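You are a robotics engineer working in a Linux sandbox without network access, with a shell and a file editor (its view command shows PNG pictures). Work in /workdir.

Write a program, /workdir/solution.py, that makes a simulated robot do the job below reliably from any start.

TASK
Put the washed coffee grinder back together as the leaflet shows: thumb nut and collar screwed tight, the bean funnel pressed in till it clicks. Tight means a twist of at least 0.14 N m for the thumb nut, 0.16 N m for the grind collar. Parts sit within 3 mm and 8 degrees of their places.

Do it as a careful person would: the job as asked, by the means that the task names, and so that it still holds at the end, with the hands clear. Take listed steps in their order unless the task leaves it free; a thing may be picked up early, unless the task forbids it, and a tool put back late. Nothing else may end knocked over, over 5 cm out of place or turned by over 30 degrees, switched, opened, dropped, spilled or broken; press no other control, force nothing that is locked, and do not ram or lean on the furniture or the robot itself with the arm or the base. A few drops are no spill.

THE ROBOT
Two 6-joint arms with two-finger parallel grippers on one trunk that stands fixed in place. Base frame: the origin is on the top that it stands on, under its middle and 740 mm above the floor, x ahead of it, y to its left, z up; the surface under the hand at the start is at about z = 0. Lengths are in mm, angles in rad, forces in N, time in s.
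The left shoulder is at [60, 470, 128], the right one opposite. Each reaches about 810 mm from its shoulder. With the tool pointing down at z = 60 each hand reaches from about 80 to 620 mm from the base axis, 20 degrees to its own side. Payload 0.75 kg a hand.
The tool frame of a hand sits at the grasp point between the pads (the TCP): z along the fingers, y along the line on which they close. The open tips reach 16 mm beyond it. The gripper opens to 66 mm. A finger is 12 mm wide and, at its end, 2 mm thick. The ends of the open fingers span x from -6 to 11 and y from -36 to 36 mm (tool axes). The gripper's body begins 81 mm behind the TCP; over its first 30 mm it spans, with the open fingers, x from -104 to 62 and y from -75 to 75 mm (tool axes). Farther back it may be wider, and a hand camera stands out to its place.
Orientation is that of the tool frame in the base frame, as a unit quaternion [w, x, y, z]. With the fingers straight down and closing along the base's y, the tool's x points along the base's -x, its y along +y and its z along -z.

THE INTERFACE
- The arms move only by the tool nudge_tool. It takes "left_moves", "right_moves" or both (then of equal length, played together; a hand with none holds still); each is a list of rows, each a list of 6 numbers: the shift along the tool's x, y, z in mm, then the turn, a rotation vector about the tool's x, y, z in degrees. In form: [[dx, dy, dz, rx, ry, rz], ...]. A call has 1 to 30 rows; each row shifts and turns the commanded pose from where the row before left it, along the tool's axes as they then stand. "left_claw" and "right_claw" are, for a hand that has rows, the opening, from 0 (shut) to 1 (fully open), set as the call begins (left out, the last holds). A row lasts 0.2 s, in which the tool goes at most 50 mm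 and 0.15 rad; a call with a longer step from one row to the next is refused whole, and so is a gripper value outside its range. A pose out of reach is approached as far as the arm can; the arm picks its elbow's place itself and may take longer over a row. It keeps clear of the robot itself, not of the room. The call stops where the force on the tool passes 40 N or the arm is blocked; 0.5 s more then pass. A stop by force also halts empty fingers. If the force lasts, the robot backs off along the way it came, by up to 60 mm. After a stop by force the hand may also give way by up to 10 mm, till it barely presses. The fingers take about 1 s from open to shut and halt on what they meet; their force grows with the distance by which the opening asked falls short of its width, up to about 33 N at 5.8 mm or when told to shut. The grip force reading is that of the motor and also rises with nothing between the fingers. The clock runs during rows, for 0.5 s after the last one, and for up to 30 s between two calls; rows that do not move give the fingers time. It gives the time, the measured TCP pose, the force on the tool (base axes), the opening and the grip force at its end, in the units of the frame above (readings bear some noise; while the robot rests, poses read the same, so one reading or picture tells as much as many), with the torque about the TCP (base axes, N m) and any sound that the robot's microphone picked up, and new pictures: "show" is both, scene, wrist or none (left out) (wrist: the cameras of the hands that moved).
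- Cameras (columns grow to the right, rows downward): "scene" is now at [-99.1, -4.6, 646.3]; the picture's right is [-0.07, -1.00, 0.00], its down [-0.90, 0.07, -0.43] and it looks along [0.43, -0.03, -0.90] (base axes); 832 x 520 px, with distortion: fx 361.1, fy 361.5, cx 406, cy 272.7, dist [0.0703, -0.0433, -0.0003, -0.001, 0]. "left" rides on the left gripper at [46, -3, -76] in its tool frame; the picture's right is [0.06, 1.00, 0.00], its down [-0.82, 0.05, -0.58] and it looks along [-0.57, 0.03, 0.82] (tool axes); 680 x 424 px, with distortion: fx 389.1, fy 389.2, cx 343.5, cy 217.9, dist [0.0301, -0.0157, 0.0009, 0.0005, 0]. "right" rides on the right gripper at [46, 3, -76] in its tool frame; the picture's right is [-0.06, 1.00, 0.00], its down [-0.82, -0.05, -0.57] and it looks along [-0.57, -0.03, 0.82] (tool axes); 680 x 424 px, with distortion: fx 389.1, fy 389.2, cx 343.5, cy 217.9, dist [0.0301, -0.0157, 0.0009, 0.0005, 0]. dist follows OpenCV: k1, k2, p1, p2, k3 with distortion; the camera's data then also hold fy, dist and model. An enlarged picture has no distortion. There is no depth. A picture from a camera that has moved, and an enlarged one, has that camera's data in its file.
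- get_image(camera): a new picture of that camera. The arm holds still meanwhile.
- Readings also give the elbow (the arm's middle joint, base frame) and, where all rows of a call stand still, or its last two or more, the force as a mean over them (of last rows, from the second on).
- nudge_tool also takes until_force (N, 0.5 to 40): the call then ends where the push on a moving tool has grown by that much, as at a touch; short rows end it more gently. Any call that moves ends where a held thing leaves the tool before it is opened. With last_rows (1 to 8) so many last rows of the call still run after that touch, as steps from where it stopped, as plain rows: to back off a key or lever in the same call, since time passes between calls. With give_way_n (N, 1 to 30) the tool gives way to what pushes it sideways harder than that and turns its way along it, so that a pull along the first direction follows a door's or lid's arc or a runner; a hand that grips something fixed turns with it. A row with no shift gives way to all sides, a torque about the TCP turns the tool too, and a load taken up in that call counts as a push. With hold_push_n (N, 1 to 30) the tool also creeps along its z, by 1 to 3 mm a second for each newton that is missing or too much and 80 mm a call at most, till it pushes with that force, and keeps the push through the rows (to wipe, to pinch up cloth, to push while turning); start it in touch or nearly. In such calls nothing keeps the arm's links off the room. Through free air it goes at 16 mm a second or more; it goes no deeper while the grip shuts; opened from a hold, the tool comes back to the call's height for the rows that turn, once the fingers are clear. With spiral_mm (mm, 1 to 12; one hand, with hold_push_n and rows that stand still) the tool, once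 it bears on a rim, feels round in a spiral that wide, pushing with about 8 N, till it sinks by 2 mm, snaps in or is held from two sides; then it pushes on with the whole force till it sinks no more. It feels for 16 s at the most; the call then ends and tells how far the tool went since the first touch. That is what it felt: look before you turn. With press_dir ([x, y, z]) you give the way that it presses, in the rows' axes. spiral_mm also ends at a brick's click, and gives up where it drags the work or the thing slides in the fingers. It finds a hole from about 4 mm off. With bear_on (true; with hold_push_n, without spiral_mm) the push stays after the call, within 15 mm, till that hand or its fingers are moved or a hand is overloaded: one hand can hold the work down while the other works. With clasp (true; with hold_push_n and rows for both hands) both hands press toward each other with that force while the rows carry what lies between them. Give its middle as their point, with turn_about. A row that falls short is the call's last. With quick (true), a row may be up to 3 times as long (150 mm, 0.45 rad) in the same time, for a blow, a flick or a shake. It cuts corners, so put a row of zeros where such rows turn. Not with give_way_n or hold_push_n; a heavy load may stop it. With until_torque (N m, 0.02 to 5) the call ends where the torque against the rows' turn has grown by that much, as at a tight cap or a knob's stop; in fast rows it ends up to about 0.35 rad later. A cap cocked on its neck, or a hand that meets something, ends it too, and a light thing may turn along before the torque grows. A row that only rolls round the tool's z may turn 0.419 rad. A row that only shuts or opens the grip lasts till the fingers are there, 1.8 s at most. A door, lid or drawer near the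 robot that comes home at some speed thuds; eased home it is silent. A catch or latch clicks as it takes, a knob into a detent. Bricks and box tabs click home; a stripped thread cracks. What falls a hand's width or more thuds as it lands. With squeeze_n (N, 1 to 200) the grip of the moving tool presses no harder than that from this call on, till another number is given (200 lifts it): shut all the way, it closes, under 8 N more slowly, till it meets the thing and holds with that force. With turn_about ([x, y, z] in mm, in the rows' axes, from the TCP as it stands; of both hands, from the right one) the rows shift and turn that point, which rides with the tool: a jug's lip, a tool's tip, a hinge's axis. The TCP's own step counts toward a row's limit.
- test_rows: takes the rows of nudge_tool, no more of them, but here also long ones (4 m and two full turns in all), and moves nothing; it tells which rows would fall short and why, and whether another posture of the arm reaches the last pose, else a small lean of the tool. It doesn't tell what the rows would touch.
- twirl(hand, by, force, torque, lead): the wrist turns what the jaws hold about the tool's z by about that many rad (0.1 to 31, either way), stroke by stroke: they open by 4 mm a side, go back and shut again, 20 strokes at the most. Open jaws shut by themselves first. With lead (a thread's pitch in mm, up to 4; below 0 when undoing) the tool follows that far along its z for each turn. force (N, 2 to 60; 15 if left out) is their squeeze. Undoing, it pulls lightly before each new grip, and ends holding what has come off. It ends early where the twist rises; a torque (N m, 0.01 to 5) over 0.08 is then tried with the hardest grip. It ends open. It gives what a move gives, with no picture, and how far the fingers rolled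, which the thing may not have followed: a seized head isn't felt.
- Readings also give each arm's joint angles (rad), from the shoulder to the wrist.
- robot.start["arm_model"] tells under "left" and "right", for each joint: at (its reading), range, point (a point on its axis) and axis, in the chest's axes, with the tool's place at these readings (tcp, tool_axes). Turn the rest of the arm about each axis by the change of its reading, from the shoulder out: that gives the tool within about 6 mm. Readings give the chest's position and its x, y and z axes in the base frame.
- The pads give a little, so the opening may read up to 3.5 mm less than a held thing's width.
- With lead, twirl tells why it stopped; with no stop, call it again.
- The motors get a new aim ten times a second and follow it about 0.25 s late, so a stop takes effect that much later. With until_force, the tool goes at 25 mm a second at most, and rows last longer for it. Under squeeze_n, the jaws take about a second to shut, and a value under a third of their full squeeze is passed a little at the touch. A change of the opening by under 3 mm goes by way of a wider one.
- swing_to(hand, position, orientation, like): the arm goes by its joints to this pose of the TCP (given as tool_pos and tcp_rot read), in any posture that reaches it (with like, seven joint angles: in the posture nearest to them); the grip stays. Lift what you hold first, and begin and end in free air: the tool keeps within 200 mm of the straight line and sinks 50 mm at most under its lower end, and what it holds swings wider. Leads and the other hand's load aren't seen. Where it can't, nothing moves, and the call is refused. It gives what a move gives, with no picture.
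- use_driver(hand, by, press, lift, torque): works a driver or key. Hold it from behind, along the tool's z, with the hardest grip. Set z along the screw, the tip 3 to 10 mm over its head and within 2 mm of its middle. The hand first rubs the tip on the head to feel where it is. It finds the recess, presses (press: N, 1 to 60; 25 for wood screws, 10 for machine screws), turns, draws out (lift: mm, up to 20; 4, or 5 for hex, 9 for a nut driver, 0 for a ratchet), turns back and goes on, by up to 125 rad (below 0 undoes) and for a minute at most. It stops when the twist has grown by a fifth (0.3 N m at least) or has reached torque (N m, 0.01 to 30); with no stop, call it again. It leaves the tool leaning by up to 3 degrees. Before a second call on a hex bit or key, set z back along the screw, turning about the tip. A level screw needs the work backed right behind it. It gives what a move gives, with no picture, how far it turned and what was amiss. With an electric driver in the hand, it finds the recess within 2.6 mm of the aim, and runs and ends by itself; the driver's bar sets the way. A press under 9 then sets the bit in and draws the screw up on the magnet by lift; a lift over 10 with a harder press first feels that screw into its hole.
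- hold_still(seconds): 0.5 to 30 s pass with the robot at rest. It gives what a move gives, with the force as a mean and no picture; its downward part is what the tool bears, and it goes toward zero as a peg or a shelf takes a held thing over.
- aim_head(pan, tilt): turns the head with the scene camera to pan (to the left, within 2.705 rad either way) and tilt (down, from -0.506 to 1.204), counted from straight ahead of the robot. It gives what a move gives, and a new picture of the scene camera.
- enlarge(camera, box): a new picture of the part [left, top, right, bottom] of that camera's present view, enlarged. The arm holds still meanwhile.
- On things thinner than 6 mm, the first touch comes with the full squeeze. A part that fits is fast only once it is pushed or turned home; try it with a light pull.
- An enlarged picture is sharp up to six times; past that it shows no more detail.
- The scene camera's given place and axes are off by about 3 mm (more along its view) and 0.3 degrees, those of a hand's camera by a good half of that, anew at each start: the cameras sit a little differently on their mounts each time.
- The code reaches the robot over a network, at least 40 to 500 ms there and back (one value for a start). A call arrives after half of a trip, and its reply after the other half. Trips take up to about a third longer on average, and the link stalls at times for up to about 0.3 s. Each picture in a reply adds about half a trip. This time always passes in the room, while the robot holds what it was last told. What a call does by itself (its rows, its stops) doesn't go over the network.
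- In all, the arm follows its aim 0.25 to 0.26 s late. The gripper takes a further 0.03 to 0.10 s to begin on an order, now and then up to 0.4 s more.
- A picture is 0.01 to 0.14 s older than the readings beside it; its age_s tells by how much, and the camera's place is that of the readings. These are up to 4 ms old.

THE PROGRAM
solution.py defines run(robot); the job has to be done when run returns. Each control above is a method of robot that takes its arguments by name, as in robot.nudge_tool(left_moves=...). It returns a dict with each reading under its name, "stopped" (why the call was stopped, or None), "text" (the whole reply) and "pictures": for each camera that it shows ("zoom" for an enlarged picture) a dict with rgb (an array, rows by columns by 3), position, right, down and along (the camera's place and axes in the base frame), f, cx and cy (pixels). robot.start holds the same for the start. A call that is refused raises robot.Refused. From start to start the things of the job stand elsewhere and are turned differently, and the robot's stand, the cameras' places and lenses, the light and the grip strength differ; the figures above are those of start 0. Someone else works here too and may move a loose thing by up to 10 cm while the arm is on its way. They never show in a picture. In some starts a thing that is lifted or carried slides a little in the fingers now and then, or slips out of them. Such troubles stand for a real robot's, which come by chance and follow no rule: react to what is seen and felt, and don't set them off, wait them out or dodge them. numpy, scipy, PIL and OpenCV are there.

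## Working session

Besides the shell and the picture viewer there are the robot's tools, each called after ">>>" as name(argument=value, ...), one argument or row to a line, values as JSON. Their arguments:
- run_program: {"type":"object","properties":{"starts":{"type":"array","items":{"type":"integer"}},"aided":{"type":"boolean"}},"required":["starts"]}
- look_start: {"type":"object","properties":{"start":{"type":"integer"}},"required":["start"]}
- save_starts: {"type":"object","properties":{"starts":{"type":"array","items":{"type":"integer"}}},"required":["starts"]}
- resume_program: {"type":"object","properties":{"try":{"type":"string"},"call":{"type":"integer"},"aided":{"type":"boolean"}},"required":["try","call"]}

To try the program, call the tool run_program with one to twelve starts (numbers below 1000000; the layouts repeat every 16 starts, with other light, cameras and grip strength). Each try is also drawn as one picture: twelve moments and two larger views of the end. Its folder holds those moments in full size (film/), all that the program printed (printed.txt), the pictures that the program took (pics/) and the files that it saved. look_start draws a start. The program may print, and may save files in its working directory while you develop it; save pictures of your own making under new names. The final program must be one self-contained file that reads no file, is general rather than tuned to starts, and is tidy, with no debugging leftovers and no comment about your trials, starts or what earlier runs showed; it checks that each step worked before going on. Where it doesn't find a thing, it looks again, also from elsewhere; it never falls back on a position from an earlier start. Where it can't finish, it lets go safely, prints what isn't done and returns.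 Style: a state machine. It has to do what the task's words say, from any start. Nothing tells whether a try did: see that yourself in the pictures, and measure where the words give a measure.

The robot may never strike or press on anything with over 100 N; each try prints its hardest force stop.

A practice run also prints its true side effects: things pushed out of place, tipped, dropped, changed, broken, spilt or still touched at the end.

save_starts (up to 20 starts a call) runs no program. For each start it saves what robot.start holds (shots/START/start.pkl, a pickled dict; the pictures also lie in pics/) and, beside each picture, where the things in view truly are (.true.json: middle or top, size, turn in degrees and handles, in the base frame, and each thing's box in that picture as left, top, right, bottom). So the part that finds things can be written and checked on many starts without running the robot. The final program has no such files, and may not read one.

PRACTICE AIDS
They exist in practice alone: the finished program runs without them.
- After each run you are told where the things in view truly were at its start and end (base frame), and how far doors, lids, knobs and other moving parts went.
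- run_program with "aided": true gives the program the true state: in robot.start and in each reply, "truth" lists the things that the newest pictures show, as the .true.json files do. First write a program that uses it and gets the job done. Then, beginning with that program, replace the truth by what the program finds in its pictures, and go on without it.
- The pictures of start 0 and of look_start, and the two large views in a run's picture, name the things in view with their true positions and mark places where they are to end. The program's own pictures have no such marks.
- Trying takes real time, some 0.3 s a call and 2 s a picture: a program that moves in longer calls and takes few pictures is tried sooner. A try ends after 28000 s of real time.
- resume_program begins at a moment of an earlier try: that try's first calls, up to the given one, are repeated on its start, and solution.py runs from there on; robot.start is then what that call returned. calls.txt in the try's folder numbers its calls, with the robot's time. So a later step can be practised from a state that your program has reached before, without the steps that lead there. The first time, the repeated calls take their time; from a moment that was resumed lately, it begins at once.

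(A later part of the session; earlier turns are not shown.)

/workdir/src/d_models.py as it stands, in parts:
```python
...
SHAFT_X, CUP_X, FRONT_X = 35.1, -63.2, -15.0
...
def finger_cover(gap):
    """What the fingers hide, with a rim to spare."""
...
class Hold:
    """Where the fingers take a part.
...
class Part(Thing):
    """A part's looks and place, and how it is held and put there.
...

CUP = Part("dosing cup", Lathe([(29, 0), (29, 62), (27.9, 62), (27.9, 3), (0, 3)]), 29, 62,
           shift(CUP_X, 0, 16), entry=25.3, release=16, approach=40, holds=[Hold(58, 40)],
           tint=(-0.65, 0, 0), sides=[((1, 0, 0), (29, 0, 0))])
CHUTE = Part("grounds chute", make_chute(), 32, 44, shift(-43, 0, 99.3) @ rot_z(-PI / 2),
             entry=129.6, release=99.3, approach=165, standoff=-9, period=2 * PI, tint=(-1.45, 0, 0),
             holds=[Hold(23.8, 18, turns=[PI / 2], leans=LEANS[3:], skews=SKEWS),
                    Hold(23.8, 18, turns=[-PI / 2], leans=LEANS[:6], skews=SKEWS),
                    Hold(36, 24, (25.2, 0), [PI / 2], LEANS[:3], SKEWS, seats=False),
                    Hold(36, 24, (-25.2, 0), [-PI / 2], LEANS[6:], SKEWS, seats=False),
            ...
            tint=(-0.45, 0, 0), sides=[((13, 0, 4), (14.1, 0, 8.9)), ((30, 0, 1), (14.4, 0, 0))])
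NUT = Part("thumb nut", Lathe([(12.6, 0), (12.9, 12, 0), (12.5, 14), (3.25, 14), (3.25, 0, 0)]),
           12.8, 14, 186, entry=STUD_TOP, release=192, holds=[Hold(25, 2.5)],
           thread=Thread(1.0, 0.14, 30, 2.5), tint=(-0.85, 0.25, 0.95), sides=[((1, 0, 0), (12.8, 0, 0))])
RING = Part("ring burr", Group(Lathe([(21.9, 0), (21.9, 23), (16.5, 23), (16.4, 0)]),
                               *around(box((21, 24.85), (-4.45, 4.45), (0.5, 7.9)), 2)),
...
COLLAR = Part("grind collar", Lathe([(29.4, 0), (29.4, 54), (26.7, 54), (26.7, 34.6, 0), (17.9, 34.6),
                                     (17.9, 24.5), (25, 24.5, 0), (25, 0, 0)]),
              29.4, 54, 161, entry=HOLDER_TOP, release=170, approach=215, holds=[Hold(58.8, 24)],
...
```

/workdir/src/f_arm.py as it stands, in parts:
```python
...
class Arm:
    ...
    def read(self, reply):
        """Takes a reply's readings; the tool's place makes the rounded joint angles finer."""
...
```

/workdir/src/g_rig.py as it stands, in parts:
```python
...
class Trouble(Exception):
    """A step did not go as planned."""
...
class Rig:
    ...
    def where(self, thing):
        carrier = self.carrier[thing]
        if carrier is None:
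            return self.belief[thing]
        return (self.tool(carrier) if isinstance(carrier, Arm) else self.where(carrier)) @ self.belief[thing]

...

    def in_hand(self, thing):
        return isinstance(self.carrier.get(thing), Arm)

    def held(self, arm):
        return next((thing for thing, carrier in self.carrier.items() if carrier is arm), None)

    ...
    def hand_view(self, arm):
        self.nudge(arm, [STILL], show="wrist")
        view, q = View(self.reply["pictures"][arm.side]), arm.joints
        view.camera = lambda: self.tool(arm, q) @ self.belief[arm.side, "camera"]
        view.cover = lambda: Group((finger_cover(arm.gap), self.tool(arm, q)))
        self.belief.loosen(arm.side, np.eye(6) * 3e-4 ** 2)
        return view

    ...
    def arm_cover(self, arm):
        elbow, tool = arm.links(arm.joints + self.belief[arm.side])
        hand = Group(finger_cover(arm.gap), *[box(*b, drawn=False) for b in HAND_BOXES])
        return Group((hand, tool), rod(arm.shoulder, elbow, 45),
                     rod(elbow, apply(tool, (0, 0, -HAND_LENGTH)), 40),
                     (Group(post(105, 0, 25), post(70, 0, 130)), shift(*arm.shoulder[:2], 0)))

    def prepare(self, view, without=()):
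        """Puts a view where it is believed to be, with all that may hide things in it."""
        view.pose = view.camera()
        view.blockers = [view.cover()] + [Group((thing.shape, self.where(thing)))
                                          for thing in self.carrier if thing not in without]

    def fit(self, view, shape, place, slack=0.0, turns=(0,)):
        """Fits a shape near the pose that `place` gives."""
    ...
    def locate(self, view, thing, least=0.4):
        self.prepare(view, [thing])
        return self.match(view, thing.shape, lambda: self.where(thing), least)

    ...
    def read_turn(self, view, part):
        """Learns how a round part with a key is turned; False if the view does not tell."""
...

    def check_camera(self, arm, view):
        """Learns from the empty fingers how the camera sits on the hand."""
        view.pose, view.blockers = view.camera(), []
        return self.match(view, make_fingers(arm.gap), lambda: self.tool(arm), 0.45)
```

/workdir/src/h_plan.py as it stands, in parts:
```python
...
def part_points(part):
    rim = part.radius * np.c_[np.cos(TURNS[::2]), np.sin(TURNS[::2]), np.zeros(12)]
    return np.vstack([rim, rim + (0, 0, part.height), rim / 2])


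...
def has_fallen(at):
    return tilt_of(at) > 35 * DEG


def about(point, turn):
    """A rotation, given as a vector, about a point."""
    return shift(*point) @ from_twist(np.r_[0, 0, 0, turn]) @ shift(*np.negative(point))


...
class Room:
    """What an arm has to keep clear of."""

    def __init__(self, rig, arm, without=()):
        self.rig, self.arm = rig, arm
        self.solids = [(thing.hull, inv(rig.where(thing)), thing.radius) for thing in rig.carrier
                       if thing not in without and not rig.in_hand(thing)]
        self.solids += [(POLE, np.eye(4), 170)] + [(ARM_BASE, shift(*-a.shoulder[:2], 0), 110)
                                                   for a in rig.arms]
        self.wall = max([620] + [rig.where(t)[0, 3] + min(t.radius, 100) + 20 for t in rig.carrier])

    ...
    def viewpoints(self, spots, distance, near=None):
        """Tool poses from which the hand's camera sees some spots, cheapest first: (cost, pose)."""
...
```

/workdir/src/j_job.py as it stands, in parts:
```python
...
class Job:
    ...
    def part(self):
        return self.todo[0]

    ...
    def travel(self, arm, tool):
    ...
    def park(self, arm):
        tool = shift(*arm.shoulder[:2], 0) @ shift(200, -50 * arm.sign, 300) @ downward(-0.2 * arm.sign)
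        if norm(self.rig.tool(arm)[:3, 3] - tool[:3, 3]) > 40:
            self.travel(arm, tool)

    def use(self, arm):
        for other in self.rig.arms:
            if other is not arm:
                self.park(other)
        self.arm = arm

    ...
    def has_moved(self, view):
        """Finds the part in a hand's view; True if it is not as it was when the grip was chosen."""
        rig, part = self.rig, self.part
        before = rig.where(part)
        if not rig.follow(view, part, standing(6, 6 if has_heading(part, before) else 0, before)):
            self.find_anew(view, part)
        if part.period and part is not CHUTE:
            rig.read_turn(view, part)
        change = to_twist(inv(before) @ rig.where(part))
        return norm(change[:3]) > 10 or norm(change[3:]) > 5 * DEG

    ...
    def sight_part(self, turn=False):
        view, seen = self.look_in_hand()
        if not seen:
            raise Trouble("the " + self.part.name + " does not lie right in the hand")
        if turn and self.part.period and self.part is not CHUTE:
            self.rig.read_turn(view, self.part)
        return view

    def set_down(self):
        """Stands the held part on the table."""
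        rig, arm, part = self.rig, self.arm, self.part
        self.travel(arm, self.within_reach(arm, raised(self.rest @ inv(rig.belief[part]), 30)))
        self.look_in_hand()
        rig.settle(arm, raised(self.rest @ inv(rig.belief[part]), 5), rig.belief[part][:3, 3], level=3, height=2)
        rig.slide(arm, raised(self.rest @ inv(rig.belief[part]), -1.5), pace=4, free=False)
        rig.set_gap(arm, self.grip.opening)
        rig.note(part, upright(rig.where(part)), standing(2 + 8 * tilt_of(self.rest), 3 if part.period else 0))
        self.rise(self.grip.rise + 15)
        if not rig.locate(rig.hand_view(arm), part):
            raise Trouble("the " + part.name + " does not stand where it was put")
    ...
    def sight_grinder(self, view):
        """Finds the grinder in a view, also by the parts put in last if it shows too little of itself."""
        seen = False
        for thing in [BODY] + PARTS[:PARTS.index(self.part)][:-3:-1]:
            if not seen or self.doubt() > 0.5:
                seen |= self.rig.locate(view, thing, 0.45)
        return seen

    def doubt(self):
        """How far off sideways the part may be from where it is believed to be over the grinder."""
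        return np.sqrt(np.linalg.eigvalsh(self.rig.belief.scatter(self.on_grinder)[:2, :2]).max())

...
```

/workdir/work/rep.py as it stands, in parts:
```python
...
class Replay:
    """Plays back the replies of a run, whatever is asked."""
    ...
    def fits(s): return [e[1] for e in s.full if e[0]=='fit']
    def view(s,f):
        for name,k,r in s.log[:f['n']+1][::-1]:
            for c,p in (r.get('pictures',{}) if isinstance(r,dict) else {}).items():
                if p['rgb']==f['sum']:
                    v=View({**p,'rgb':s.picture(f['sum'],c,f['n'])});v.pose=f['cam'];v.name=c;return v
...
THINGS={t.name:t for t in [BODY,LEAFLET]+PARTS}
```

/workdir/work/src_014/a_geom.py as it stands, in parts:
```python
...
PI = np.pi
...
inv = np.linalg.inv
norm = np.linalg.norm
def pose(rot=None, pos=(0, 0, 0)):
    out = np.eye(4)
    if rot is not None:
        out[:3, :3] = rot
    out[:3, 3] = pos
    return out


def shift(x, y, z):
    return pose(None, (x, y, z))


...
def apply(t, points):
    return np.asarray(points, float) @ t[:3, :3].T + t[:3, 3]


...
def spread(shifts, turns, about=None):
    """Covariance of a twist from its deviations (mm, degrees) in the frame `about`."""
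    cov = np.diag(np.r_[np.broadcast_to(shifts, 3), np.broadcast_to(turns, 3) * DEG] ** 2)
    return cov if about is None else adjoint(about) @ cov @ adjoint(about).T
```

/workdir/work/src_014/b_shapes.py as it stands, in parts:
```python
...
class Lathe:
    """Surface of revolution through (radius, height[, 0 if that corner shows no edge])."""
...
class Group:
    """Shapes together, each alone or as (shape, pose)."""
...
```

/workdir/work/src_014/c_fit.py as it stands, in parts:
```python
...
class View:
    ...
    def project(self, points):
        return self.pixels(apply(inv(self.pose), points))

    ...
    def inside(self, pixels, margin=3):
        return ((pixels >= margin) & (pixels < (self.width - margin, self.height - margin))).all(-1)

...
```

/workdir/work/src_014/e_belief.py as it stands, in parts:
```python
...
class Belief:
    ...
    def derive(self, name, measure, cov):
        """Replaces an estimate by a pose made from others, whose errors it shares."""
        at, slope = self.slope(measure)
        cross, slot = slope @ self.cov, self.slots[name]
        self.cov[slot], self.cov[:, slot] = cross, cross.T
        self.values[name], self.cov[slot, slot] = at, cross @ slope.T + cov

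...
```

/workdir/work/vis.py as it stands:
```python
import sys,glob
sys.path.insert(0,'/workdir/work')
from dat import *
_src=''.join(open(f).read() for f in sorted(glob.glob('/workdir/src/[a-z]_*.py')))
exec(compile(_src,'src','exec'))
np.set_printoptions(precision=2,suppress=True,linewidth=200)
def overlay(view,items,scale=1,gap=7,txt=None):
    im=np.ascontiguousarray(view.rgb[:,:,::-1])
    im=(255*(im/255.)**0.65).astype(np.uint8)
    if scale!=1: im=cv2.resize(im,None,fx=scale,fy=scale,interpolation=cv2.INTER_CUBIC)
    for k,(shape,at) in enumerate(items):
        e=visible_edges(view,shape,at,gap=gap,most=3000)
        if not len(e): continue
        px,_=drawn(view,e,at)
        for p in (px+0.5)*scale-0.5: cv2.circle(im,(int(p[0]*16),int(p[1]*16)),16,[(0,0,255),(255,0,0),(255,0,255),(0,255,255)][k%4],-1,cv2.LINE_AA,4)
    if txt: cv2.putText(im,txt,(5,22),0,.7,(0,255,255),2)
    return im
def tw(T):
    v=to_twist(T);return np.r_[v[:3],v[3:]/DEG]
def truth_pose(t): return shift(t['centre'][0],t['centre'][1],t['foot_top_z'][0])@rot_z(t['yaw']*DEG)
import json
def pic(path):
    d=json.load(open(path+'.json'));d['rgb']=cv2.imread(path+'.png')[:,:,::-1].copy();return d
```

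```bash
cd /workdir/work && cat > t32.py <<'E'
from rep import *
R=Replay('014_start38');ims=[]
for name in ('grind collar','thumb nut','ring burr'):
    F=[f for f in R.fits() if f['name']==name and f['support']>.45]
    seen=set();k=0
    for f in F:
        if f['n'] in seen: continue
        seen.add(f['n']);v=R.view(f)
        if v is None or v.name not in('left','right'): continue
        P=THINGS[name];c=v.project(apply(f['pose'],(0,0,P.height/2)));d=norm(apply(f['pose'],(0,0,P.height/2))-v.pose[:3,3])
        if d>230 or not v.inside(c,30): continue
        r=int(1.7*P.radius*389/d);x,y=c.astype(int)
        im=cv2.copyMakeBorder(overlay(v,[]),300,300,300,300,0)[300+y-r:300+y+r,300+x-r:300+x+r]
        ims.append(cv2.resize(im,(330,330),interpolation=cv2.INTER_CUBIC));k+=1
        if k==4: break
    while k<4: ims.append(0*ims[0]);k+=1
cv2.imwrite('/workdir/pics/o.png',np.vstack([np.hstack(ims[i:i+4]) for i in range(0,12,4)]))
E
python t32.py
```

```text
(no output)
```

View /workdir/pics/o.png

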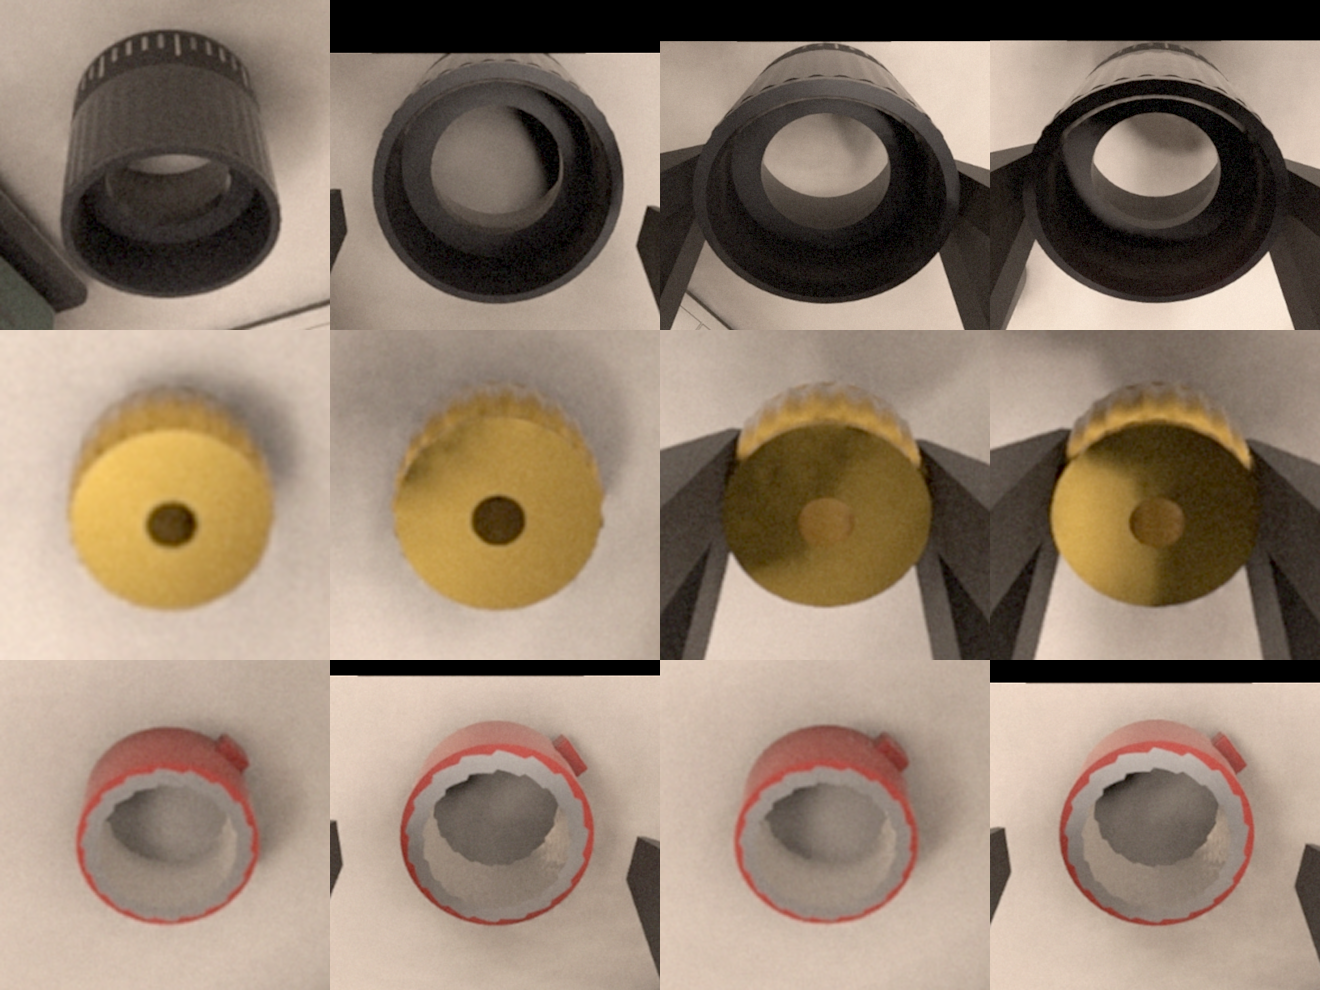

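```bash
cd /workdir && cp -r src work/src_017 && python - <<'E'
import re
def sub(f,a,b):
    s=open(f).read();assert s.count(a)==1,(f,a,s.count(a));open(f,'w').write(s.replace(a,b))
sub('src/d_models.py','''CUP = Part("dosing cup", Lathe([(29, 0), (29, 62), (27.9, 62), (27.9, 3), (0, 3)]), 29, 62,
           shift(CUP_X, 0, 16), entry=25.3, release=16, approach=40, holds=[Hold(58, 40)],''',
'''CUP = Part("dosing cup", Lathe([(0, 0), (26.5, 0), (28.3, 0.8, 0), (29, 2.6, 0), (29, 62), (27.9, 62),
                                (27.9, 3), (0, 3)]),
           29, 62, shift(CUP_X, 0, 16), entry=25.3, release=16, approach=40, holds=[Hold(58, 40)],''')
sub('src/d_models.py','(3.25, 14), (3.25, 0, 0)]),','(3.25, 14), (3.25, 0), (12.6, 0)]),')
sub('src/d_models.py','(16.5, 23), (16.4, 0)]),','(16.5, 23), (16.4, 0), (21.9, 0)]),')
sub('src/d_models.py','(17.9, 24.5), (25, 24.5, 0), (25, 0, 0)]),','(17.9, 24.5), (25, 24.5, 0), (25, 0), (29.4, 0)]),')
sub('src/g_rig.py','''    def in_hand(self, thing):
        return isinstance(self.carrier.get(thing), Arm)

''','''    def other(self, arm):
        return self.arms[arm is self.arms[0]]

''')
sub('src/g_rig.py','''        view.cover = lambda: Group((finger_cover(arm.gap), self.tool(arm, q)))''',
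'''        view.cover = lambda: Group((finger_cover(arm.gap), self.tool(arm, q)), self.arm_cover(self.other(arm)))''')
sub('src/g_rig.py','''    def check_camera(self''','''    def read_ends(self, view, part):
        """Turns a lying part end for end if the view shows it better that way."""
        self.prepare(view, [part])
        middle = apply(self.where(part), (0, 0, part.height / 2))
        swap = inv(self.where(part)) @ about(middle, (0, 0, PI)) @ self.where(part)
        same, swapped = (self.fit(view, part.shape, lambda: self.where(part) @ turn, spread(2, 2))
                         for turn in (np.eye(4), swap))
        if swapped.support > same.support + 0.03:
            self.belief.derive(part, lambda: self.belief[part] @ swap, spread(1, 1))
            self.locate(view, part)

    def check_camera(self''')
sub('src/h_plan.py','''    """What an arm has to keep clear of."""
''','''    """What an arm has to keep clear of; the other arm counts while it holds something, else it is parked."""
''')
sub('src/h_plan.py','''if thing not in without and not rig.in_hand(thing)]''','''if thing not in without and rig.carrier[thing] is not arm]''')
sub('src/h_plan.py','''        self.wall = max''','''        if rig.held(rig.other(arm)):
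            self.solids.append((rig.arm_cover(rig.other(arm)), np.eye(4), np.inf))
        self.wall = max''')
J='src/j_job.py'
sub(J,'''        for other in self.rig.arms:
            if other is not arm:
                self.park(other)
''','''        self.park(self.rig.other(arm))
''')
sub(J,'''        if part.period and part is not CHUTE:
            rig.read_turn(view, part)
        change''','''        if has_fallen(before):
            rig.read_ends(view, part)
        if part.period and part is not CHUTE:
            rig.read_turn(view, part)
        change''')
sub(J,'''        if not seen:
            raise Trouble("the grinder is not where it was seen")

    def align''','''        if not seen:
            raise Trouble("the grinder is not where it was seen")
        if self.doubt() > 0.75:
            self.sight_from_aside()

    def sight_from_aside(self):
        """Has the free hand look at the held part and the grinder."""
        rig, helper = self.rig, self.rig.other(self.arm)
        spots = apply(rig.where(self.part), part_points(self.part))
        for _, tool in Room(rig, helper).viewpoints(spots, 220)[:1]:
            self.travel(helper, tool)
            view = rig.hand_view(helper)
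            if self.sight_grinder(view):
                rig.locate(view, self.part)
            self.park(helper)

    def align''')
E
grep -n "in_hand(" src/*.py; ./build.sh dev && echo ok
grep -h -B8 "sighted" runs/01[347]*/trace.txt >/dev/null; for r in runs/01[347]*; do awk '/=====/{p=$4" "$5} /sighted/{print p,$NF}' $r/trace.txt; done | awk '{k=$1" "$2; n[k]++; if($3>0.75) h[k]++; if($3>m[k]) m[k]=$3} END{for(k in n) print k,n[k],h[k]+0,m[k]}'
```

```text
src/j_job.py:267:    def look_in_hand(self):
src/j_job.py:279:        view, seen = self.look_in_hand()
src/j_job.py:290:        self.look_in_hand()
ok
funnel lid 38 27 1.70
grind collar 30 5 1.69
ring burr 32 1 1.08
grounds chute 34 1 0.99
sweeper wheel 32 0 0.62
finger guard 28 2 1.25
bean funnel 28 2 0.86
cone burr 32 0 0.57
dosing cup 32 0 0.47
thumb nut 32 3 1.40
silicone seal 36 0 0.61
```

>>> run_program(
  starts=[48,49,50,51,52,53,54,55,56,57,58,59],
  aided=true,
)

```text
start 48: the program ran to its end; ended at 1008 s after 519 calls; force stops 0; side effects: none; picture: runs/018_start48/film.png
truly, at the start (base frame, mm): dosing cup middle [71.0, 110.0, 31.0], turned 31.0 degrees; grounds chute middle [210.0, 274.0, 22.0], turned 54.0 degrees; sweeper wheel middle [120.0, -42.0, 5.0], turned -66.0 degrees; cone burr middle [430.0, 129.0, 11.0], turned -90.0 degrees; ring burr middle [529.0, -30.0, 12.0], turned -173.0 degrees; silicone seal middle [293.0, 287.0, 5.0], turned 9.0 degrees; finger guard middle [167.0, -240.0, 28.0], turned 32.0 degrees; funnel lid middle [366.0, -463.0, 16.0], turned -5.0 degrees; thumb nut middle [106.0, 323.0, 7.0], turned 71.0 degrees; grind collar middle [424.0, 274.0, 27.0], turned 142.0 degrees; bean funnel middle [398.0, -214.0, 40.0], turned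 129.0 degrees; grinder body middle [325.0, -10.0, 99.0], turned -90.0 degrees; leaflet middle [588.0, 275.0, 133.0], turned -92.0 degrees
truly, at the end (base frame, mm): dosing cup middle [263.0, -11.0, 47.0], turned 111.0 degrees; grounds chute middle [282.0, -10.0, 121.0], turned -90.0 degrees; silicone seal middle [360.0, -11.0, 200.0], turned -51.0 degrees; finger guard middle [359.0, -10.0, 252.0], turned 153.0 degrees; funnel lid middle [361.0, -10.0, 293.0], turned -169.0 degrees; thumb nut middle [360.0, -10.0, 193.0], turned -47.0 degrees; grind collar middle [360.0, -10.0, 188.0], turned 81.0 degrees; bean funnel middle [360.0, -10.0, 245.0], turned 130.0 degrees
The dosing cup is in place.
The grounds chute is in place.
The sweeper wheel is in place.
The cone burr is in place.
The thumb nut withstands 0.30 N m.
The thumb nut is in place.
Trouble: the fingers did not close on the ring burr
The ring burr is in place.
The grind collar withstands 0.38 N m.
The grind collar is in place.
The silicone seal is in place.
The bean funnel is in place.
The finger guard is in place.
The funnel lid is in place.
The grinder is put together.
time 1007.6 calls 519

start 49: the program ran to its end; ended at 1153 s after 600 calls; force stops 0; side effects: none; picture: runs/018_start49/film.png
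truly, at the start (base frame, mm): dosing cup middle [197.0, -231.0, 31.0], turned -138.0 degrees; sweeper wheel middle [252.0, 242.0, 5.0], turned 5.0 degrees; cone burr middle [197.0, -142.0, 11.0], turned 29.0 degrees; ring burr middle [242.0, 426.0, 12.0], turned 109.0 degrees; silicone seal middle [256.0, 344.0, 5.0], turned -96.0 degrees; finger guard middle [508.0, -133.0, 28.0], turned 86.0 degrees; funnel lid middle [490.0, -345.0, 16.0], turned 101.0 degrees; thumb nut middle [338.0, 321.0, 7.0], turned 106.0 degrees; grind collar middle [412.0, 170.0, 27.0], turned -9.0 degrees; bean funnel middle [343.0, -158.0, 40.0], turned 115.0 degrees; grinder body middle [325.0, 40.0, 99.0], turned -90.0 degrees; leaflet middle [588.0, 320.0, 133.0], turned -89.0 degrees
truly, at the end (base frame, mm): dosing cup middle [263.0, 41.0, 47.0], turned 177.0 degrees; grounds chute middle [282.0, 40.0, 121.0], turned -90.0 degrees; ring burr middle [361.0, 40.0, 180.0], turned 91.0 degrees; silicone seal middle [360.0, 39.0, 200.0], turned -127.0 degrees; finger guard middle [362.0, 39.0, 252.0], turned 146.0 degrees; funnel lid middle [359.0, 40.0, 293.0], turned -79.0 degrees; thumb nut middle [360.0, 40.0, 193.0], turned 51.0 degrees; grind collar middle [360.0, 40.0, 188.0], turned -25.0 degrees; bean funnel middle [360.0, 40.0, 245.0], turned 146.0 degrees; leaflet middle [588.0, 320.0, 133.0], turned -89.0 degrees
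The dosing cup is in place.
The grounds chute is in place.
The sweeper wheel is in place.
The cone burr is in place.
The thumb nut withstands 0.30 N m.
The thumb nut is in place.
The ring burr is in place.
The grind collar withstands 0.35 N m.
The grind collar is in place.
The silicone seal is in place.
The bean funnel is in place.
The finger guard is in place.
Trouble: the funnel lid does not sit right
The funnel lid is in place.
The grinder is put together.
time 1152.6 calls 600

start 50: the program ran to its end; ended at 1287 s after 575 calls; force stops 0; side effects: none; picture: runs/018_start50/film.png
truly, at the start (base frame, mm): dosing cup middle [124.0, -65.0, 31.0], turned -116.0 degrees; grounds chute middle [207.0, 467.0, 22.0], turned -85.0 degrees; sweeper wheel middle [51.0, 272.0, 5.0], turned 123.0 degrees; cone burr middle [425.0, 254.0, 11.0], turned -65.0 degrees; ring burr middle [316.0, 248.0, 12.0], turned -150.0 degrees; silicone seal middle [411.0, 386.0, 5.0], turned 34.0 degrees; finger guard middle [241.0, -254.0, 28.0], turned 114.0 degrees; funnel lid middle [470.0, -316.0, 16.0], turned 82.0 degrees; thumb nut middle [148.0, 205.0, 7.0], turned -111.0 degrees; grind collar middle [151.0, 79.0, 27.0], turned 165.0 degrees; bean funnel middle [378.0, -82.0, 40.0], turned 160.0 degrees; grinder body middle [325.0, 90.0, 99.0], turned -90.0 degrees; leaflet middle [573.0, 402.0, 133.0], turned -86.0 degrees
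truly, at the end (base frame, mm): dosing cup middle [263.0, 90.0, 47.0], turned -41.0 degrees; grounds chute middle [282.0, 90.0, 121.0], turned -90.0 degrees; ring burr middle [360.0, 90.0, 180.0], turned 90.0 degrees; silicone seal middle [360.0, 89.0, 200.0], turned -12.0 degrees; finger guard middle [359.0, 89.0, 252.0], turned 172.0 degrees; funnel lid middle [360.0, 89.0, 293.0], turned 158.0 degrees; thumb nut middle [360.0, 90.0, 193.0], turned -118.0 degrees; grind collar middle [360.0, 90.0, 188.0], turned 150.0 degrees; bean funnel middle [360.0, 90.0, 245.0], turned -179.0 degrees; leaflet middle [573.0, 402.0, 133.0], turned -86.0 degrees
The dosing cup is in place.
The grounds chute is in place.
The sweeper wheel is in place.
The cone burr is in place.
The thumb nut withstands 0.35 N m.
The thumb nut is in place.
The ring burr is in place.
The grind collar withstands 0.34 N m.
The grind collar is in place.
The silicone seal is in place.
Trouble: the bean funnel does not sit right
The bean funnel is in place.
The finger guard is in place.
Trouble: the funnel lid does not sit right
The funnel lid is in place.
The grinder is put together.
time 1286.9 calls 575

start 51: the program ran to its end; ended at 1021 s after 516 calls; force stops 0; side effects: none; picture: runs/018_start51/film.png
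truly, at the start (base frame, mm): dosing cup middle [339.0, -276.0, 31.0], turned 90.0 degrees; grounds chute middle [297.0, 204.0, 22.0], turned 171.0 degrees; sweeper wheel middle [64.0, 300.0, 5.0], turned -24.0 degrees; cone burr middle [115.0, 201.0, 11.0], turned -6.0 degrees; ring burr middle [403.0, 85.0, 12.0], turned -4.0 degrees; silicone seal middle [218.0, 411.0, 5.0], turned 65.0 degrees; finger guard middle [203.0, -315.0, 28.0], turned -168.0 degrees; funnel lid middle [196.0, -144.0, 16.0], turned -124.0 degrees; thumb nut middle [248.0, 330.0, 7.0], turned -108.0 degrees; grind collar middle [323.0, 301.0, 27.0], turned 125.0 degrees; bean funnel middle [424.0, -127.0, 40.0], turned -120.0 degrees; grinder body middle [225.0, 40.0, 99.0], turned -90.0 degrees; leaflet middle [499.0, 340.0, 133.0], turned -90.0 degrees
truly, at the end (base frame, mm): dosing cup middle [162.0, 41.0, 47.0], turned 75.0 degrees; grounds chute middle [182.0, 39.0, 121.0], turned -90.0 degrees; ring burr middle [261.0, 40.0, 180.0], turned 90.0 degrees; silicone seal middle [261.0, 40.0, 200.0], turned 48.0 degrees; finger guard middle [260.0, 40.0, 252.0], turned 6.0 degrees; funnel lid middle [260.0, 40.0, 293.0], turned -102.0 degrees; thumb nut middle [260.0, 40.0, 193.0], turned 179.0 degrees; grind collar middle [260.0, 40.0, 188.0], turned 78.0 degrees; bean funnel middle [260.0, 40.0, 245.0], turned -102.0 degrees; leaflet middle [499.0, 340.0, 133.0], turned -90.0 degrees
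The dosing cup is in place.
The grounds chute is in place.
The sweeper wheel is in place.
The cone burr is in place.
The thumb nut withstands 0.36 N m.
The thumb nut is in place.
Trouble: a part slipped out of the fingers
The ring burr is in place.
The grind collar withstands 0.39 N m.
The grind collar is in place.
The silicone seal is in place.
The bean funnel is in place.
The finger guard is in place.
Trouble: a part slipped out of the fingers
The funnel lid is in place.
The grinder is put together.
time 1021.2 calls 516

start 52: the program ran to its end; ended at 1219 s after 653 calls; force stops 0; side effects: none; picture: runs/018_start52/film.png
truly, at the start (base frame, mm): dosing cup middle [454.0, -151.0, 31.0], turned 12.0 degrees; grounds chute middle [459.0, 175.0, 22.0], turned 152.0 degrees; sweeper wheel middle [495.0, 292.0, 5.0], turned -60.0 degrees; cone burr middle [175.0, 322.0, 11.0], turned -142.0 degrees; ring burr middle [213.0, 128.0, 12.0], turned 21.0 degrees; silicone seal middle [275.0, 384.0, 5.0], turned -28.0 degrees; finger guard middle [248.0, -295.0, 28.0], turned -84.0 degrees; funnel lid middle [366.0, -338.0, 16.0], turned -2.0 degrees; thumb nut middle [144.0, 219.0, 7.0], turned 26.0 degrees; grind collar middle [346.0, 279.0, 27.0], turned 100.0 degrees; bean funnel middle [327.0, -127.0, 40.0], turned -26.0 degrees; grinder body middle [375.0, 40.0, 99.0], turned -90.0 degrees
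truly, at the end (base frame, mm): dosing cup middle [311.0, 40.0, 47.0], turned 28.0 degrees; grounds chute middle [332.0, 40.0, 121.0], turned -90.0 degrees; ring burr middle [410.0, 40.0, 180.0], turned -90.0 degrees; silicone seal middle [409.0, 40.0, 200.0], turned -101.0 degrees; finger guard middle [409.0, 40.0, 252.0], turned -23.0 degrees; funnel lid middle [409.0, 40.0, 293.0], turned 73.0 degrees; thumb nut middle [410.0, 40.0, 193.0], turned 24.0 degrees; grind collar middle [410.0, 40.0, 188.0], turned 154.0 degrees; bean funnel middle [410.0, 40.0, 245.0], turned -11.0 degrees
The dosing cup is in place.
The grounds chute is in place.
The sweeper wheel is in place.
Trouble: the cone burr is not where it was seen
Trouble: the cone burr is not where it was seen
The cone burr is in place.
The thumb nut withstands 0.25 N m.
The thumb nut is in place.
The ring burr is in place.
The grind collar withstands 0.36 N m.
The grind collar is in place.
The silicone seal is in place.
Trouble: the bean funnel does not sit right
The bean funnel is in place.
The finger guard is in place.
The funnel lid is in place.
The grinder is put together.
time 1218.7 calls 653

start 53: the program ran to its end; ended at 847 s after 456 calls; force stops 0; side effects: none; picture: runs/018_start53/film.png
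truly, at the start (base frame, mm): dosing cup middle [237.0, -198.0, 31.0], turned 173.0 degrees; grounds chute middle [62.0, 93.0, 22.0], turned -110.0 degrees; sweeper wheel middle [386.0, 349.0, 5.0], turned 84.0 degrees; cone burr middle [231.0, 163.0, 11.0], turned -90.0 degrees; ring burr middle [273.0, 360.0, 12.0], turned -95.0 degrees; silicone seal middle [264.0, 436.0, 5.0], turned -64.0 degrees; finger guard middle [167.0, -294.0, 28.0], turned -40.0 degrees; funnel lid middle [413.0, -288.0, 16.0], turned 124.0 degrees; thumb nut middle [136.0, 358.0, 7.0], turned 17.0 degrees; grind collar middle [289.0, 241.0, 27.0], turned 92.0 degrees; bean funnel middle [358.0, -116.0, 40.0], turned -89.0 degrees; grinder body middle [275.0, 40.0, 99.0], turned -90.0 degrees; leaflet middle [533.0, 333.0, 133.0], turned -89.0 degrees
truly, at the end (base frame, mm): dosing cup middle [212.0, 41.0, 47.0], turned 128.0 degrees; grounds chute middle [232.0, 39.0, 121.0], turned -90.0 degrees; ring burr middle [310.0, 40.0, 180.0], turned -89.0 degrees; silicone seal middle [309.0, 40.0, 200.0], turned -105.0 degrees; finger guard middle [310.0, 40.0, 252.0], turned -11.0 degrees; funnel lid middle [309.0, 40.0, 293.0], turned 19.0 degrees; thumb nut middle [310.0, 40.0, 193.0], turned -90.0 degrees; grind collar middle [310.0, 40.0, 188.0], turned 61.0 degrees; bean funnel middle [310.0, 40.0, 245.0], turned -92.0 degrees; leaflet middle [533.0, 333.0, 133.0], turned -89.0 degrees
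The dosing cup is in place.
The grounds chute is in place.
The sweeper wheel is in place.
The cone burr is in place.
The thumb nut withstands 0.37 N m.
The thumb nut is in place.
The ring burr is in place.
The grind collar withstands 0.39 N m.
The grind collar is in place.
The silicone seal is in place.
The bean funnel is in place.
The finger guard is in place.
The funnel lid is in place.
The grinder is put together.
time 846.8 calls 456

start 54: the program ran to its end; ended at 1208 s after 552 calls; force stops 0; side effects: none; picture: runs/018_start54/film.png
truly, at the start (base frame, mm): dosing cup middle [209.0, -197.0, 31.0], turned -97.0 degrees; grounds chute middle [321.0, 90.0, 22.0], turned -80.0 degrees; sweeper wheel middle [213.0, -13.0, 5.0], turned 51.0 degrees; cone burr middle [474.0, 263.0, 11.0], turned -35.0 degrees; ring burr middle [454.0, 333.0, 12.0], turned 103.0 degrees; silicone seal middle [328.0, 206.0, 5.0], turned 16.0 degrees; finger guard middle [570.0, -214.0, 28.0], turned -172.0 degrees; funnel lid middle [447.0, -482.0, 16.0], turned 9.0 degrees; thumb nut middle [175.0, 252.0, 7.0], turned 102.0 degrees; grind collar middle [425.0, 74.0, 27.0], turned -33.0 degrees; bean funnel middle [338.0, -289.0, 40.0], turned -75.0 degrees; grinder body middle [375.0, -60.0, 99.0], turned -90.0 degrees
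truly, at the end (base frame, mm): dosing cup middle [313.0, -59.0, 47.0], turned -142.0 degrees; grounds chute middle [332.0, -60.0, 121.0], turned -90.0 degrees; ring burr middle [410.0, -60.0, 180.0], turned 90.0 degrees; silicone seal middle [410.0, -59.0, 200.0], turned -30.0 degrees; finger guard middle [411.0, -60.0, 252.0], turned -157.0 degrees; funnel lid middle [409.0, -59.0, 293.0], turned -81.0 degrees; thumb nut middle [410.0, -60.0, 193.0], turned 43.0 degrees; grind collar middle [410.0, -60.0, 188.0], turned 146.0 degrees; bean funnel middle [410.0, -60.0, 245.0], turned -61.0 degrees
The dosing cup is in place.
The grounds chute is in place.
The sweeper wheel is in place.
The cone burr is in place.
Trouble: the thumb nut is not on its thread
The thumb nut withstands 0.31 N m.
The thumb nut is in place.
The ring burr is in place.
The grind collar withstands 0.38 N m.
The grind collar is in place.
The silicone seal is in place.
The bean funnel is in place.
The finger guard is in place.
The funnel lid is in place.
The grinder is put together.
time 1207.9 calls 552

start 55: the program ran to its end; ended at 1194 s after 562 calls; force stops 0; side effects: none; picture: runs/018_start55/film.png
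truly, at the start (base frame, mm): dosing cup middle [345.0, -241.0, 31.0], turned 33.0 degrees; grounds chute middle [473.0, 176.0, 22.0], turned 104.0 degrees; sweeper wheel middle [493.0, 303.0, 5.0], turned 122.0 degrees; cone burr middle [365.0, 178.0, 11.0], turned -77.0 degrees; ring burr middle [347.0, 86.0, 12.0], turned 33.0 degrees; silicone seal middle [269.0, 332.0, 5.0], turned 71.0 degrees; finger guard middle [200.0, -274.0, 28.0], turned -1.0 degrees; funnel lid middle [330.0, -505.0, 16.0], turned -86.0 degrees; thumb nut middle [395.0, 237.0, 7.0], turned -178.0 degrees; grind collar middle [134.0, 64.0, 27.0], turned 64.0 degrees; bean funnel middle [486.0, -269.0, 40.0], turned -2.0 degrees; grinder body middle [375.0, -60.0, 99.0], turned -90.0 degrees
truly, at the end (base frame, mm): dosing cup middle [312.0, -59.0, 47.0], turned 18.0 degrees; grounds chute middle [332.0, -60.0, 121.0], turned -90.0 degrees; ring burr middle [410.0, -60.0, 180.0], turned 90.0 degrees; silicone seal middle [411.0, -60.0, 200.0], turned 9.0 degrees; finger guard middle [410.0, -60.0, 252.0], turned 120.0 degrees; funnel lid middle [410.0, -59.0, 293.0], turned 94.0 degrees; thumb nut middle [410.0, -60.0, 193.0], turned 83.0 degrees; grind collar middle [410.0, -60.0, 188.0], turned 20.0 degrees; bean funnel middle [410.0, -60.0, 245.0], turned 27.0 degrees
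The dosing cup is in place.
Trouble: the grounds chute is not where it was seen
The grounds chute is in place.
The sweeper wheel is in place.
The cone burr is in place.
The thumb nut withstands 0.28 N m.
The thumb nut is in place.
The ring burr is in place.
The grind collar withstands 0.38 N m.
The grind collar is in place.
The silicone seal is in place.
The bean funnel is in place.
The finger guard is in place.
The funnel lid is in place.
The grinder is put together.
time 1193.6 calls 562

start 56: the program ran to its end; ended at 1212 s after 575 calls; force stops 0; side effects: none; picture: runs/018_start56/film.png
truly, at the start (base frame, mm): dosing cup middle [613.0, -141.0, 31.0], turned 179.0 degrees; grounds chute middle [417.0, 69.0, 22.0], turned 146.0 degrees; sweeper wheel middle [460.0, 209.0, 5.0], turned -127.0 degrees; cone burr middle [189.0, 60.0, 11.0], turned 103.0 degrees; ring burr middle [234.0, 220.0, 12.0], turned 60.0 degrees; silicone seal middle [373.0, 353.0, 5.0], turned 51.0 degrees; finger guard middle [207.0, -270.0, 28.0], turned -78.0 degrees; funnel lid middle [470.0, -462.0, 16.0], turned -147.0 degrees; thumb nut middle [179.0, -27.0, 7.0], turned -162.0 degrees; grind collar middle [307.0, 74.0, 27.0], turned 160.0 degrees; bean funnel middle [441.0, -273.0, 40.0], turned 100.0 degrees; grinder body middle [375.0, -60.0, 99.0], turned -90.0 degrees; leaflet middle [625.0, 140.0, 133.0], turned -90.0 degrees
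truly, at the end (base frame, mm): dosing cup middle [312.0, -61.0, 47.0], turned 164.0 degrees; grounds chute middle [332.0, -60.0, 121.0], turned -90.0 degrees; ring burr middle [410.0, -60.0, 180.0], turned 91.0 degrees; silicone seal middle [411.0, -60.0, 200.0], turned -21.0 degrees; finger guard middle [409.0, -59.0, 252.0], turned 147.0 degrees; funnel lid middle [409.0, -60.0, 293.0], turned 152.0 degrees; thumb nut middle [410.0, -60.0, 193.0], turned 161.0 degrees; grind collar middle [410.0, -60.0, 188.0], turned 114.0 degrees; bean funnel middle [410.0, -60.0, 245.0], turned 131.0 degrees
The dosing cup is in place.
The grounds chute is in place.
The sweeper wheel is in place.
Trouble: the cone burr is not where it was seen
The cone burr is in place.
The thumb nut withstands 0.30 N m.
The thumb nut is in place.
The ring burr is in place.
The grind collar withstands 0.39 N m.
The grind collar is in place.
The silicone seal is in place.
The bean funnel is in place.
The finger guard is in place.
The funnel lid is in place.
The grinder is put together.
time 1211.7 calls 575

start 57: the program ran to its end; ended at 924 s after 512 calls; force stops 0; side effects: none; picture: runs/018_start57/film.png
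truly, at the start (base frame, mm): dosing cup middle [195.0, -129.0, 31.0], turned -169.0 degrees; grounds chute middle [181.0, 281.0, 22.0], turned 157.0 degrees; sweeper wheel middle [346.0, 352.0, 5.0], turned 40.0 degrees; cone burr middle [195.0, 390.0, 11.0], turned 105.0 degrees; ring burr middle [260.0, 436.0, 12.0], turned -147.0 degrees; silicone seal middle [272.0, 235.0, 5.0], turned -31.0 degrees; finger guard middle [326.0, -193.0, 28.0], turned -169.0 degrees; funnel lid middle [467.0, -346.0, 16.0], turned -175.0 degrees; thumb nut middle [369.0, 240.0, 7.0], turned 154.0 degrees; grind collar middle [434.0, 360.0, 27.0], turned 44.0 degrees; bean funnel middle [489.0, -75.0, 40.0], turned -13.0 degrees; grinder body middle [325.0, 90.0, 99.0], turned -90.0 degrees; leaflet middle [599.0, 390.0, 133.0], turned -90.0 degrees
truly, at the end (base frame, mm): dosing cup middle [263.0, 89.0, 47.0], turned -106.0 degrees; grounds chute middle [282.0, 89.0, 121.0], turned -90.0 degrees; ring burr middle [360.0, 90.0, 180.0], turned 90.0 degrees; silicone seal middle [360.0, 90.0, 200.0], turned -64.0 degrees; finger guard middle [360.0, 89.0, 252.0], turned -124.0 degrees; funnel lid middle [360.0, 90.0, 293.0], turned -115.0 degrees; thumb nut middle [360.0, 90.0, 193.0], turned 52.0 degrees; grind collar middle [360.0, 90.0, 188.0], turned -60.0 degrees; bean funnel middle [360.0, 90.0, 245.0], turned 78.0 degrees; leaflet middle [599.0, 390.0, 133.0], turned -90.0 degrees
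Trouble: the dosing cup is not where it was seen
The dosing cup is in place.
The grounds chute is in place.
The sweeper wheel is in place.
The cone burr is in place.
The thumb nut withstands 0.25 N m.
The thumb nut is in place.
The ring burr is in place.
The grind collar withstands 0.35 N m.
The grind collar is in place.
The silicone seal is in place.
The bean funnel is in place.
The finger guard is in place.
The funnel lid is in place.
The grinder is put together.
time 923.5 calls 512

start 58: the program ran to its end; ended at 974 s after 494 calls; force stops 0; side effects: none; picture: runs/018_start58/film.png
truly, at the start (base frame, mm): dosing cup middle [268.0, -103.0, 31.0], turned 152.0 degrees; grounds chute middle [423.0, 232.0, 22.0], turned -26.0 degrees; sweeper wheel middle [437.0, 387.0, 5.0], turned 98.0 degrees; cone burr middle [60.0, 201.0, 11.0], turned -91.0 degrees; ring burr middle [345.0, 221.0, 12.0], turned 77.0 degrees; silicone seal middle [346.0, 365.0, 5.0], turned -52.0 degrees; finger guard middle [140.0, -208.0, 28.0], turned -23.0 degrees; funnel lid middle [379.0, -254.0, 16.0], turned -11.0 degrees; thumb nut middle [230.0, 320.0, 7.0], turned 69.0 degrees; grind collar middle [226.0, 226.0, 27.0], turned -144.0 degrees; bean funnel middle [562.0, -165.0, 40.0], turned 161.0 degrees; grinder body middle [325.0, 40.0, 99.0], turned -90.0 degrees; leaflet middle [584.0, 377.0, 133.0], turned -89.0 degrees
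truly, at the end (base frame, mm): dosing cup middle [261.0, 41.0, 47.0], turned -133.0 degrees; grounds chute middle [282.0, 40.0, 121.0], turned -90.0 degrees; ring burr middle [360.0, 41.0, 180.0], turned 89.0 degrees; silicone seal middle [359.0, 40.0, 200.0], turned -117.0 degrees; finger guard middle [361.0, 40.0, 252.0], turned 7.0 degrees; funnel lid middle [361.0, 40.0, 293.0], turned -115.0 degrees; thumb nut middle [360.0, 40.0, 193.0], turned 63.0 degrees; grind collar middle [360.0, 40.0, 188.0], turned -159.0 degrees; bean funnel middle [360.0, 40.0, 245.0], turned 173.0 degrees; leaflet middle [584.0, 377.0, 133.0], turned -89.0 degrees
The dosing cup is in place.
The grounds chute is in place.
The sweeper wheel is in place.
The cone burr is in place.
The thumb nut withstands 0.33 N m.
The thumb nut is in place.
The ring burr is in place.
The grind collar withstands 0.46 N m.
The grind collar is in place.
The silicone seal is in place.
The bean funnel is in place.
The finger guard is in place.
The funnel lid is in place.
The grinder is put together.
time 974.0 calls 494

start 59: the program ran to its end; ended at 1159 s after 522 calls; force stops 0; side effects: none; picture: runs/018_start59/film.png
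truly, at the start (base frame, mm): dosing cup middle [182.0, -301.0, 31.0], turned -69.0 degrees; grounds chute middle [347.0, 143.0, 22.0], turned -102.0 degrees; sweeper wheel middle [393.0, 76.0, 5.0], turned 109.0 degrees; cone burr middle [140.0, 340.0, 11.0], turned -36.0 degrees; ring burr middle [371.0, 350.0, 12.0], turned 76.0 degrees; silicone seal middle [288.0, 210.0, 5.0], turned 5.0 degrees; finger guard middle [220.0, -398.0, 28.0], turned 42.0 degrees; funnel lid middle [399.0, -406.0, 16.0], turned 117.0 degrees; thumb nut middle [20.0, 141.0, 7.0], turned 2.0 degrees; grind collar middle [189.0, 193.0, 27.0], turned 99.0 degrees; bean funnel middle [465.0, -225.0, 40.0], turned -85.0 degrees; grinder body middle [275.0, -60.0, 99.0], turned -90.0 degrees; leaflet middle [549.0, 240.0, 133.0], turned -90.0 degrees; syrup pump middle [395.0, 870.0, 94.0], turned -90.0 degrees
truly, at the end (base frame, mm): dosing cup middle [213.0, -60.0, 47.0], turned -114.0 degrees; grounds chute middle [232.0, -60.0, 121.0], turned -90.0 degrees; ring burr middle [310.0, -60.0, 180.0], turned 90.0 degrees; silicone seal middle [311.0, -59.0, 200.0], turned 17.0 degrees; finger guard middle [311.0, -59.0, 252.0], turned 177.0 degrees; funnel lid middle [310.0, -59.0, 293.0], turned 161.0 degrees; thumb nut middle [310.0, -60.0, 193.0], turned -45.0 degrees; grind collar middle [310.0, -60.0, 188.0], turned 69.0 degrees; bean funnel middle [310.0, -60.0, 245.0], turned -89.0 degrees; syrup pump middle [395.0, 870.0, 94.0], turned -90.0 degrees; leaflet middle [549.0, 240.0, 133.0], turned -90.0 degrees
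The dosing cup is in place.
Trouble: the grounds chute is not where it was seen
The grounds chute is in place.
The sweeper wheel is in place.
Trouble: the arm was stopped
Trouble: the arm was stopped
The cone burr is in place.
The thumb nut withstands 0.32 N m.
The thumb nut is in place.
The ring burr is in place.
The grind collar withstands 0.35 N m.
The grind collar is in place.
The silicone seal is in place.
The bean funnel is in place.
The finger guard is in place.
The funnel lid is in place.
The grinder is put together.
time 1159.1 calls 522
```

```bash
cd /workdir; cp -r src work/src_018; for r in runs/018_*; do echo "== $r blocked:$(grep -c -- '-- blocked' $r/trace.txt) heard: $(grep -o "'heard': '[^']*'" $r/trace.txt | sort | uniq -c | tr '\n' ' ' | cut -c1-300)"; grep TROUBLE $r/trace.txt | cut -c1-110; done
```

```text
== runs/018_start48 blocked:0 heard:       1 'heard': 'snap' 
#268 539s TROUBLE take the fingers did not close on the ring burr
== runs/018_start49 blocked:0 heard:       1 'heard': 'pop'       2 'heard': 'snap' 
#557 1080s TROUBLE check the funnel lid does not sit right
== runs/018_start50 blocked:0 heard:       1 'heard': 'pop'       2 'heard': 'snap' 
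#406 918s TROUBLE check the bean funnel does not sit right
#538 1211s TROUBLE check the funnel lid does not sit right
== runs/018_start51 blocked:0 heard:       1 'heard': 'snap' 
#249 507s TROUBLE set_down a part slipped out of the fingers
#474 939s TROUBLE carry a part slipped out of the fingers
== runs/018_start52 blocked:0 heard:       1 'heard': 'pop'       2 'heard': 'snap' 
#111 238s TROUBLE approach the cone burr is not where it was seen
#123 263s TROUBLE approach the cone burr is not where it was seen
#516 963s TROUBLE check the bean funnel does not sit right
== runs/018_start53 blocked:0 heard:       1 'heard': 'snap' 
== runs/018_start54 blocked:0 heard:       1 'heard': 'snap' 
#192 432s TROUBLE reach_thread the thumb nut is not on its thread
== runs/018_start55 blocked:0 heard:       1 'heard': 'snap' 
#52 142s TROUBLE hover the grounds chute is not where it was seen
== runs/018_start56 blocked:0 heard:       1 'heard': 'snap' 
#160 393s TROUBLE hover the cone burr is not where it was seen
== runs/018_start57 blocked:0 heard:       1 'heard': 'snap' 
#24 70s TROUBLE approach the dosing cup is not where it was seen
== runs/018_start58 blocked:0 heard:       1 'heard': 'snap' 
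== runs/018_start59 blocked:0 heard:       1 'heard': 'snap' 
#68 188s TROUBLE hover the grounds chute is not where it was seen
#144 388s TROUBLE take the arm was stopped
#159 423s TROUBLE take the arm was stopped
```

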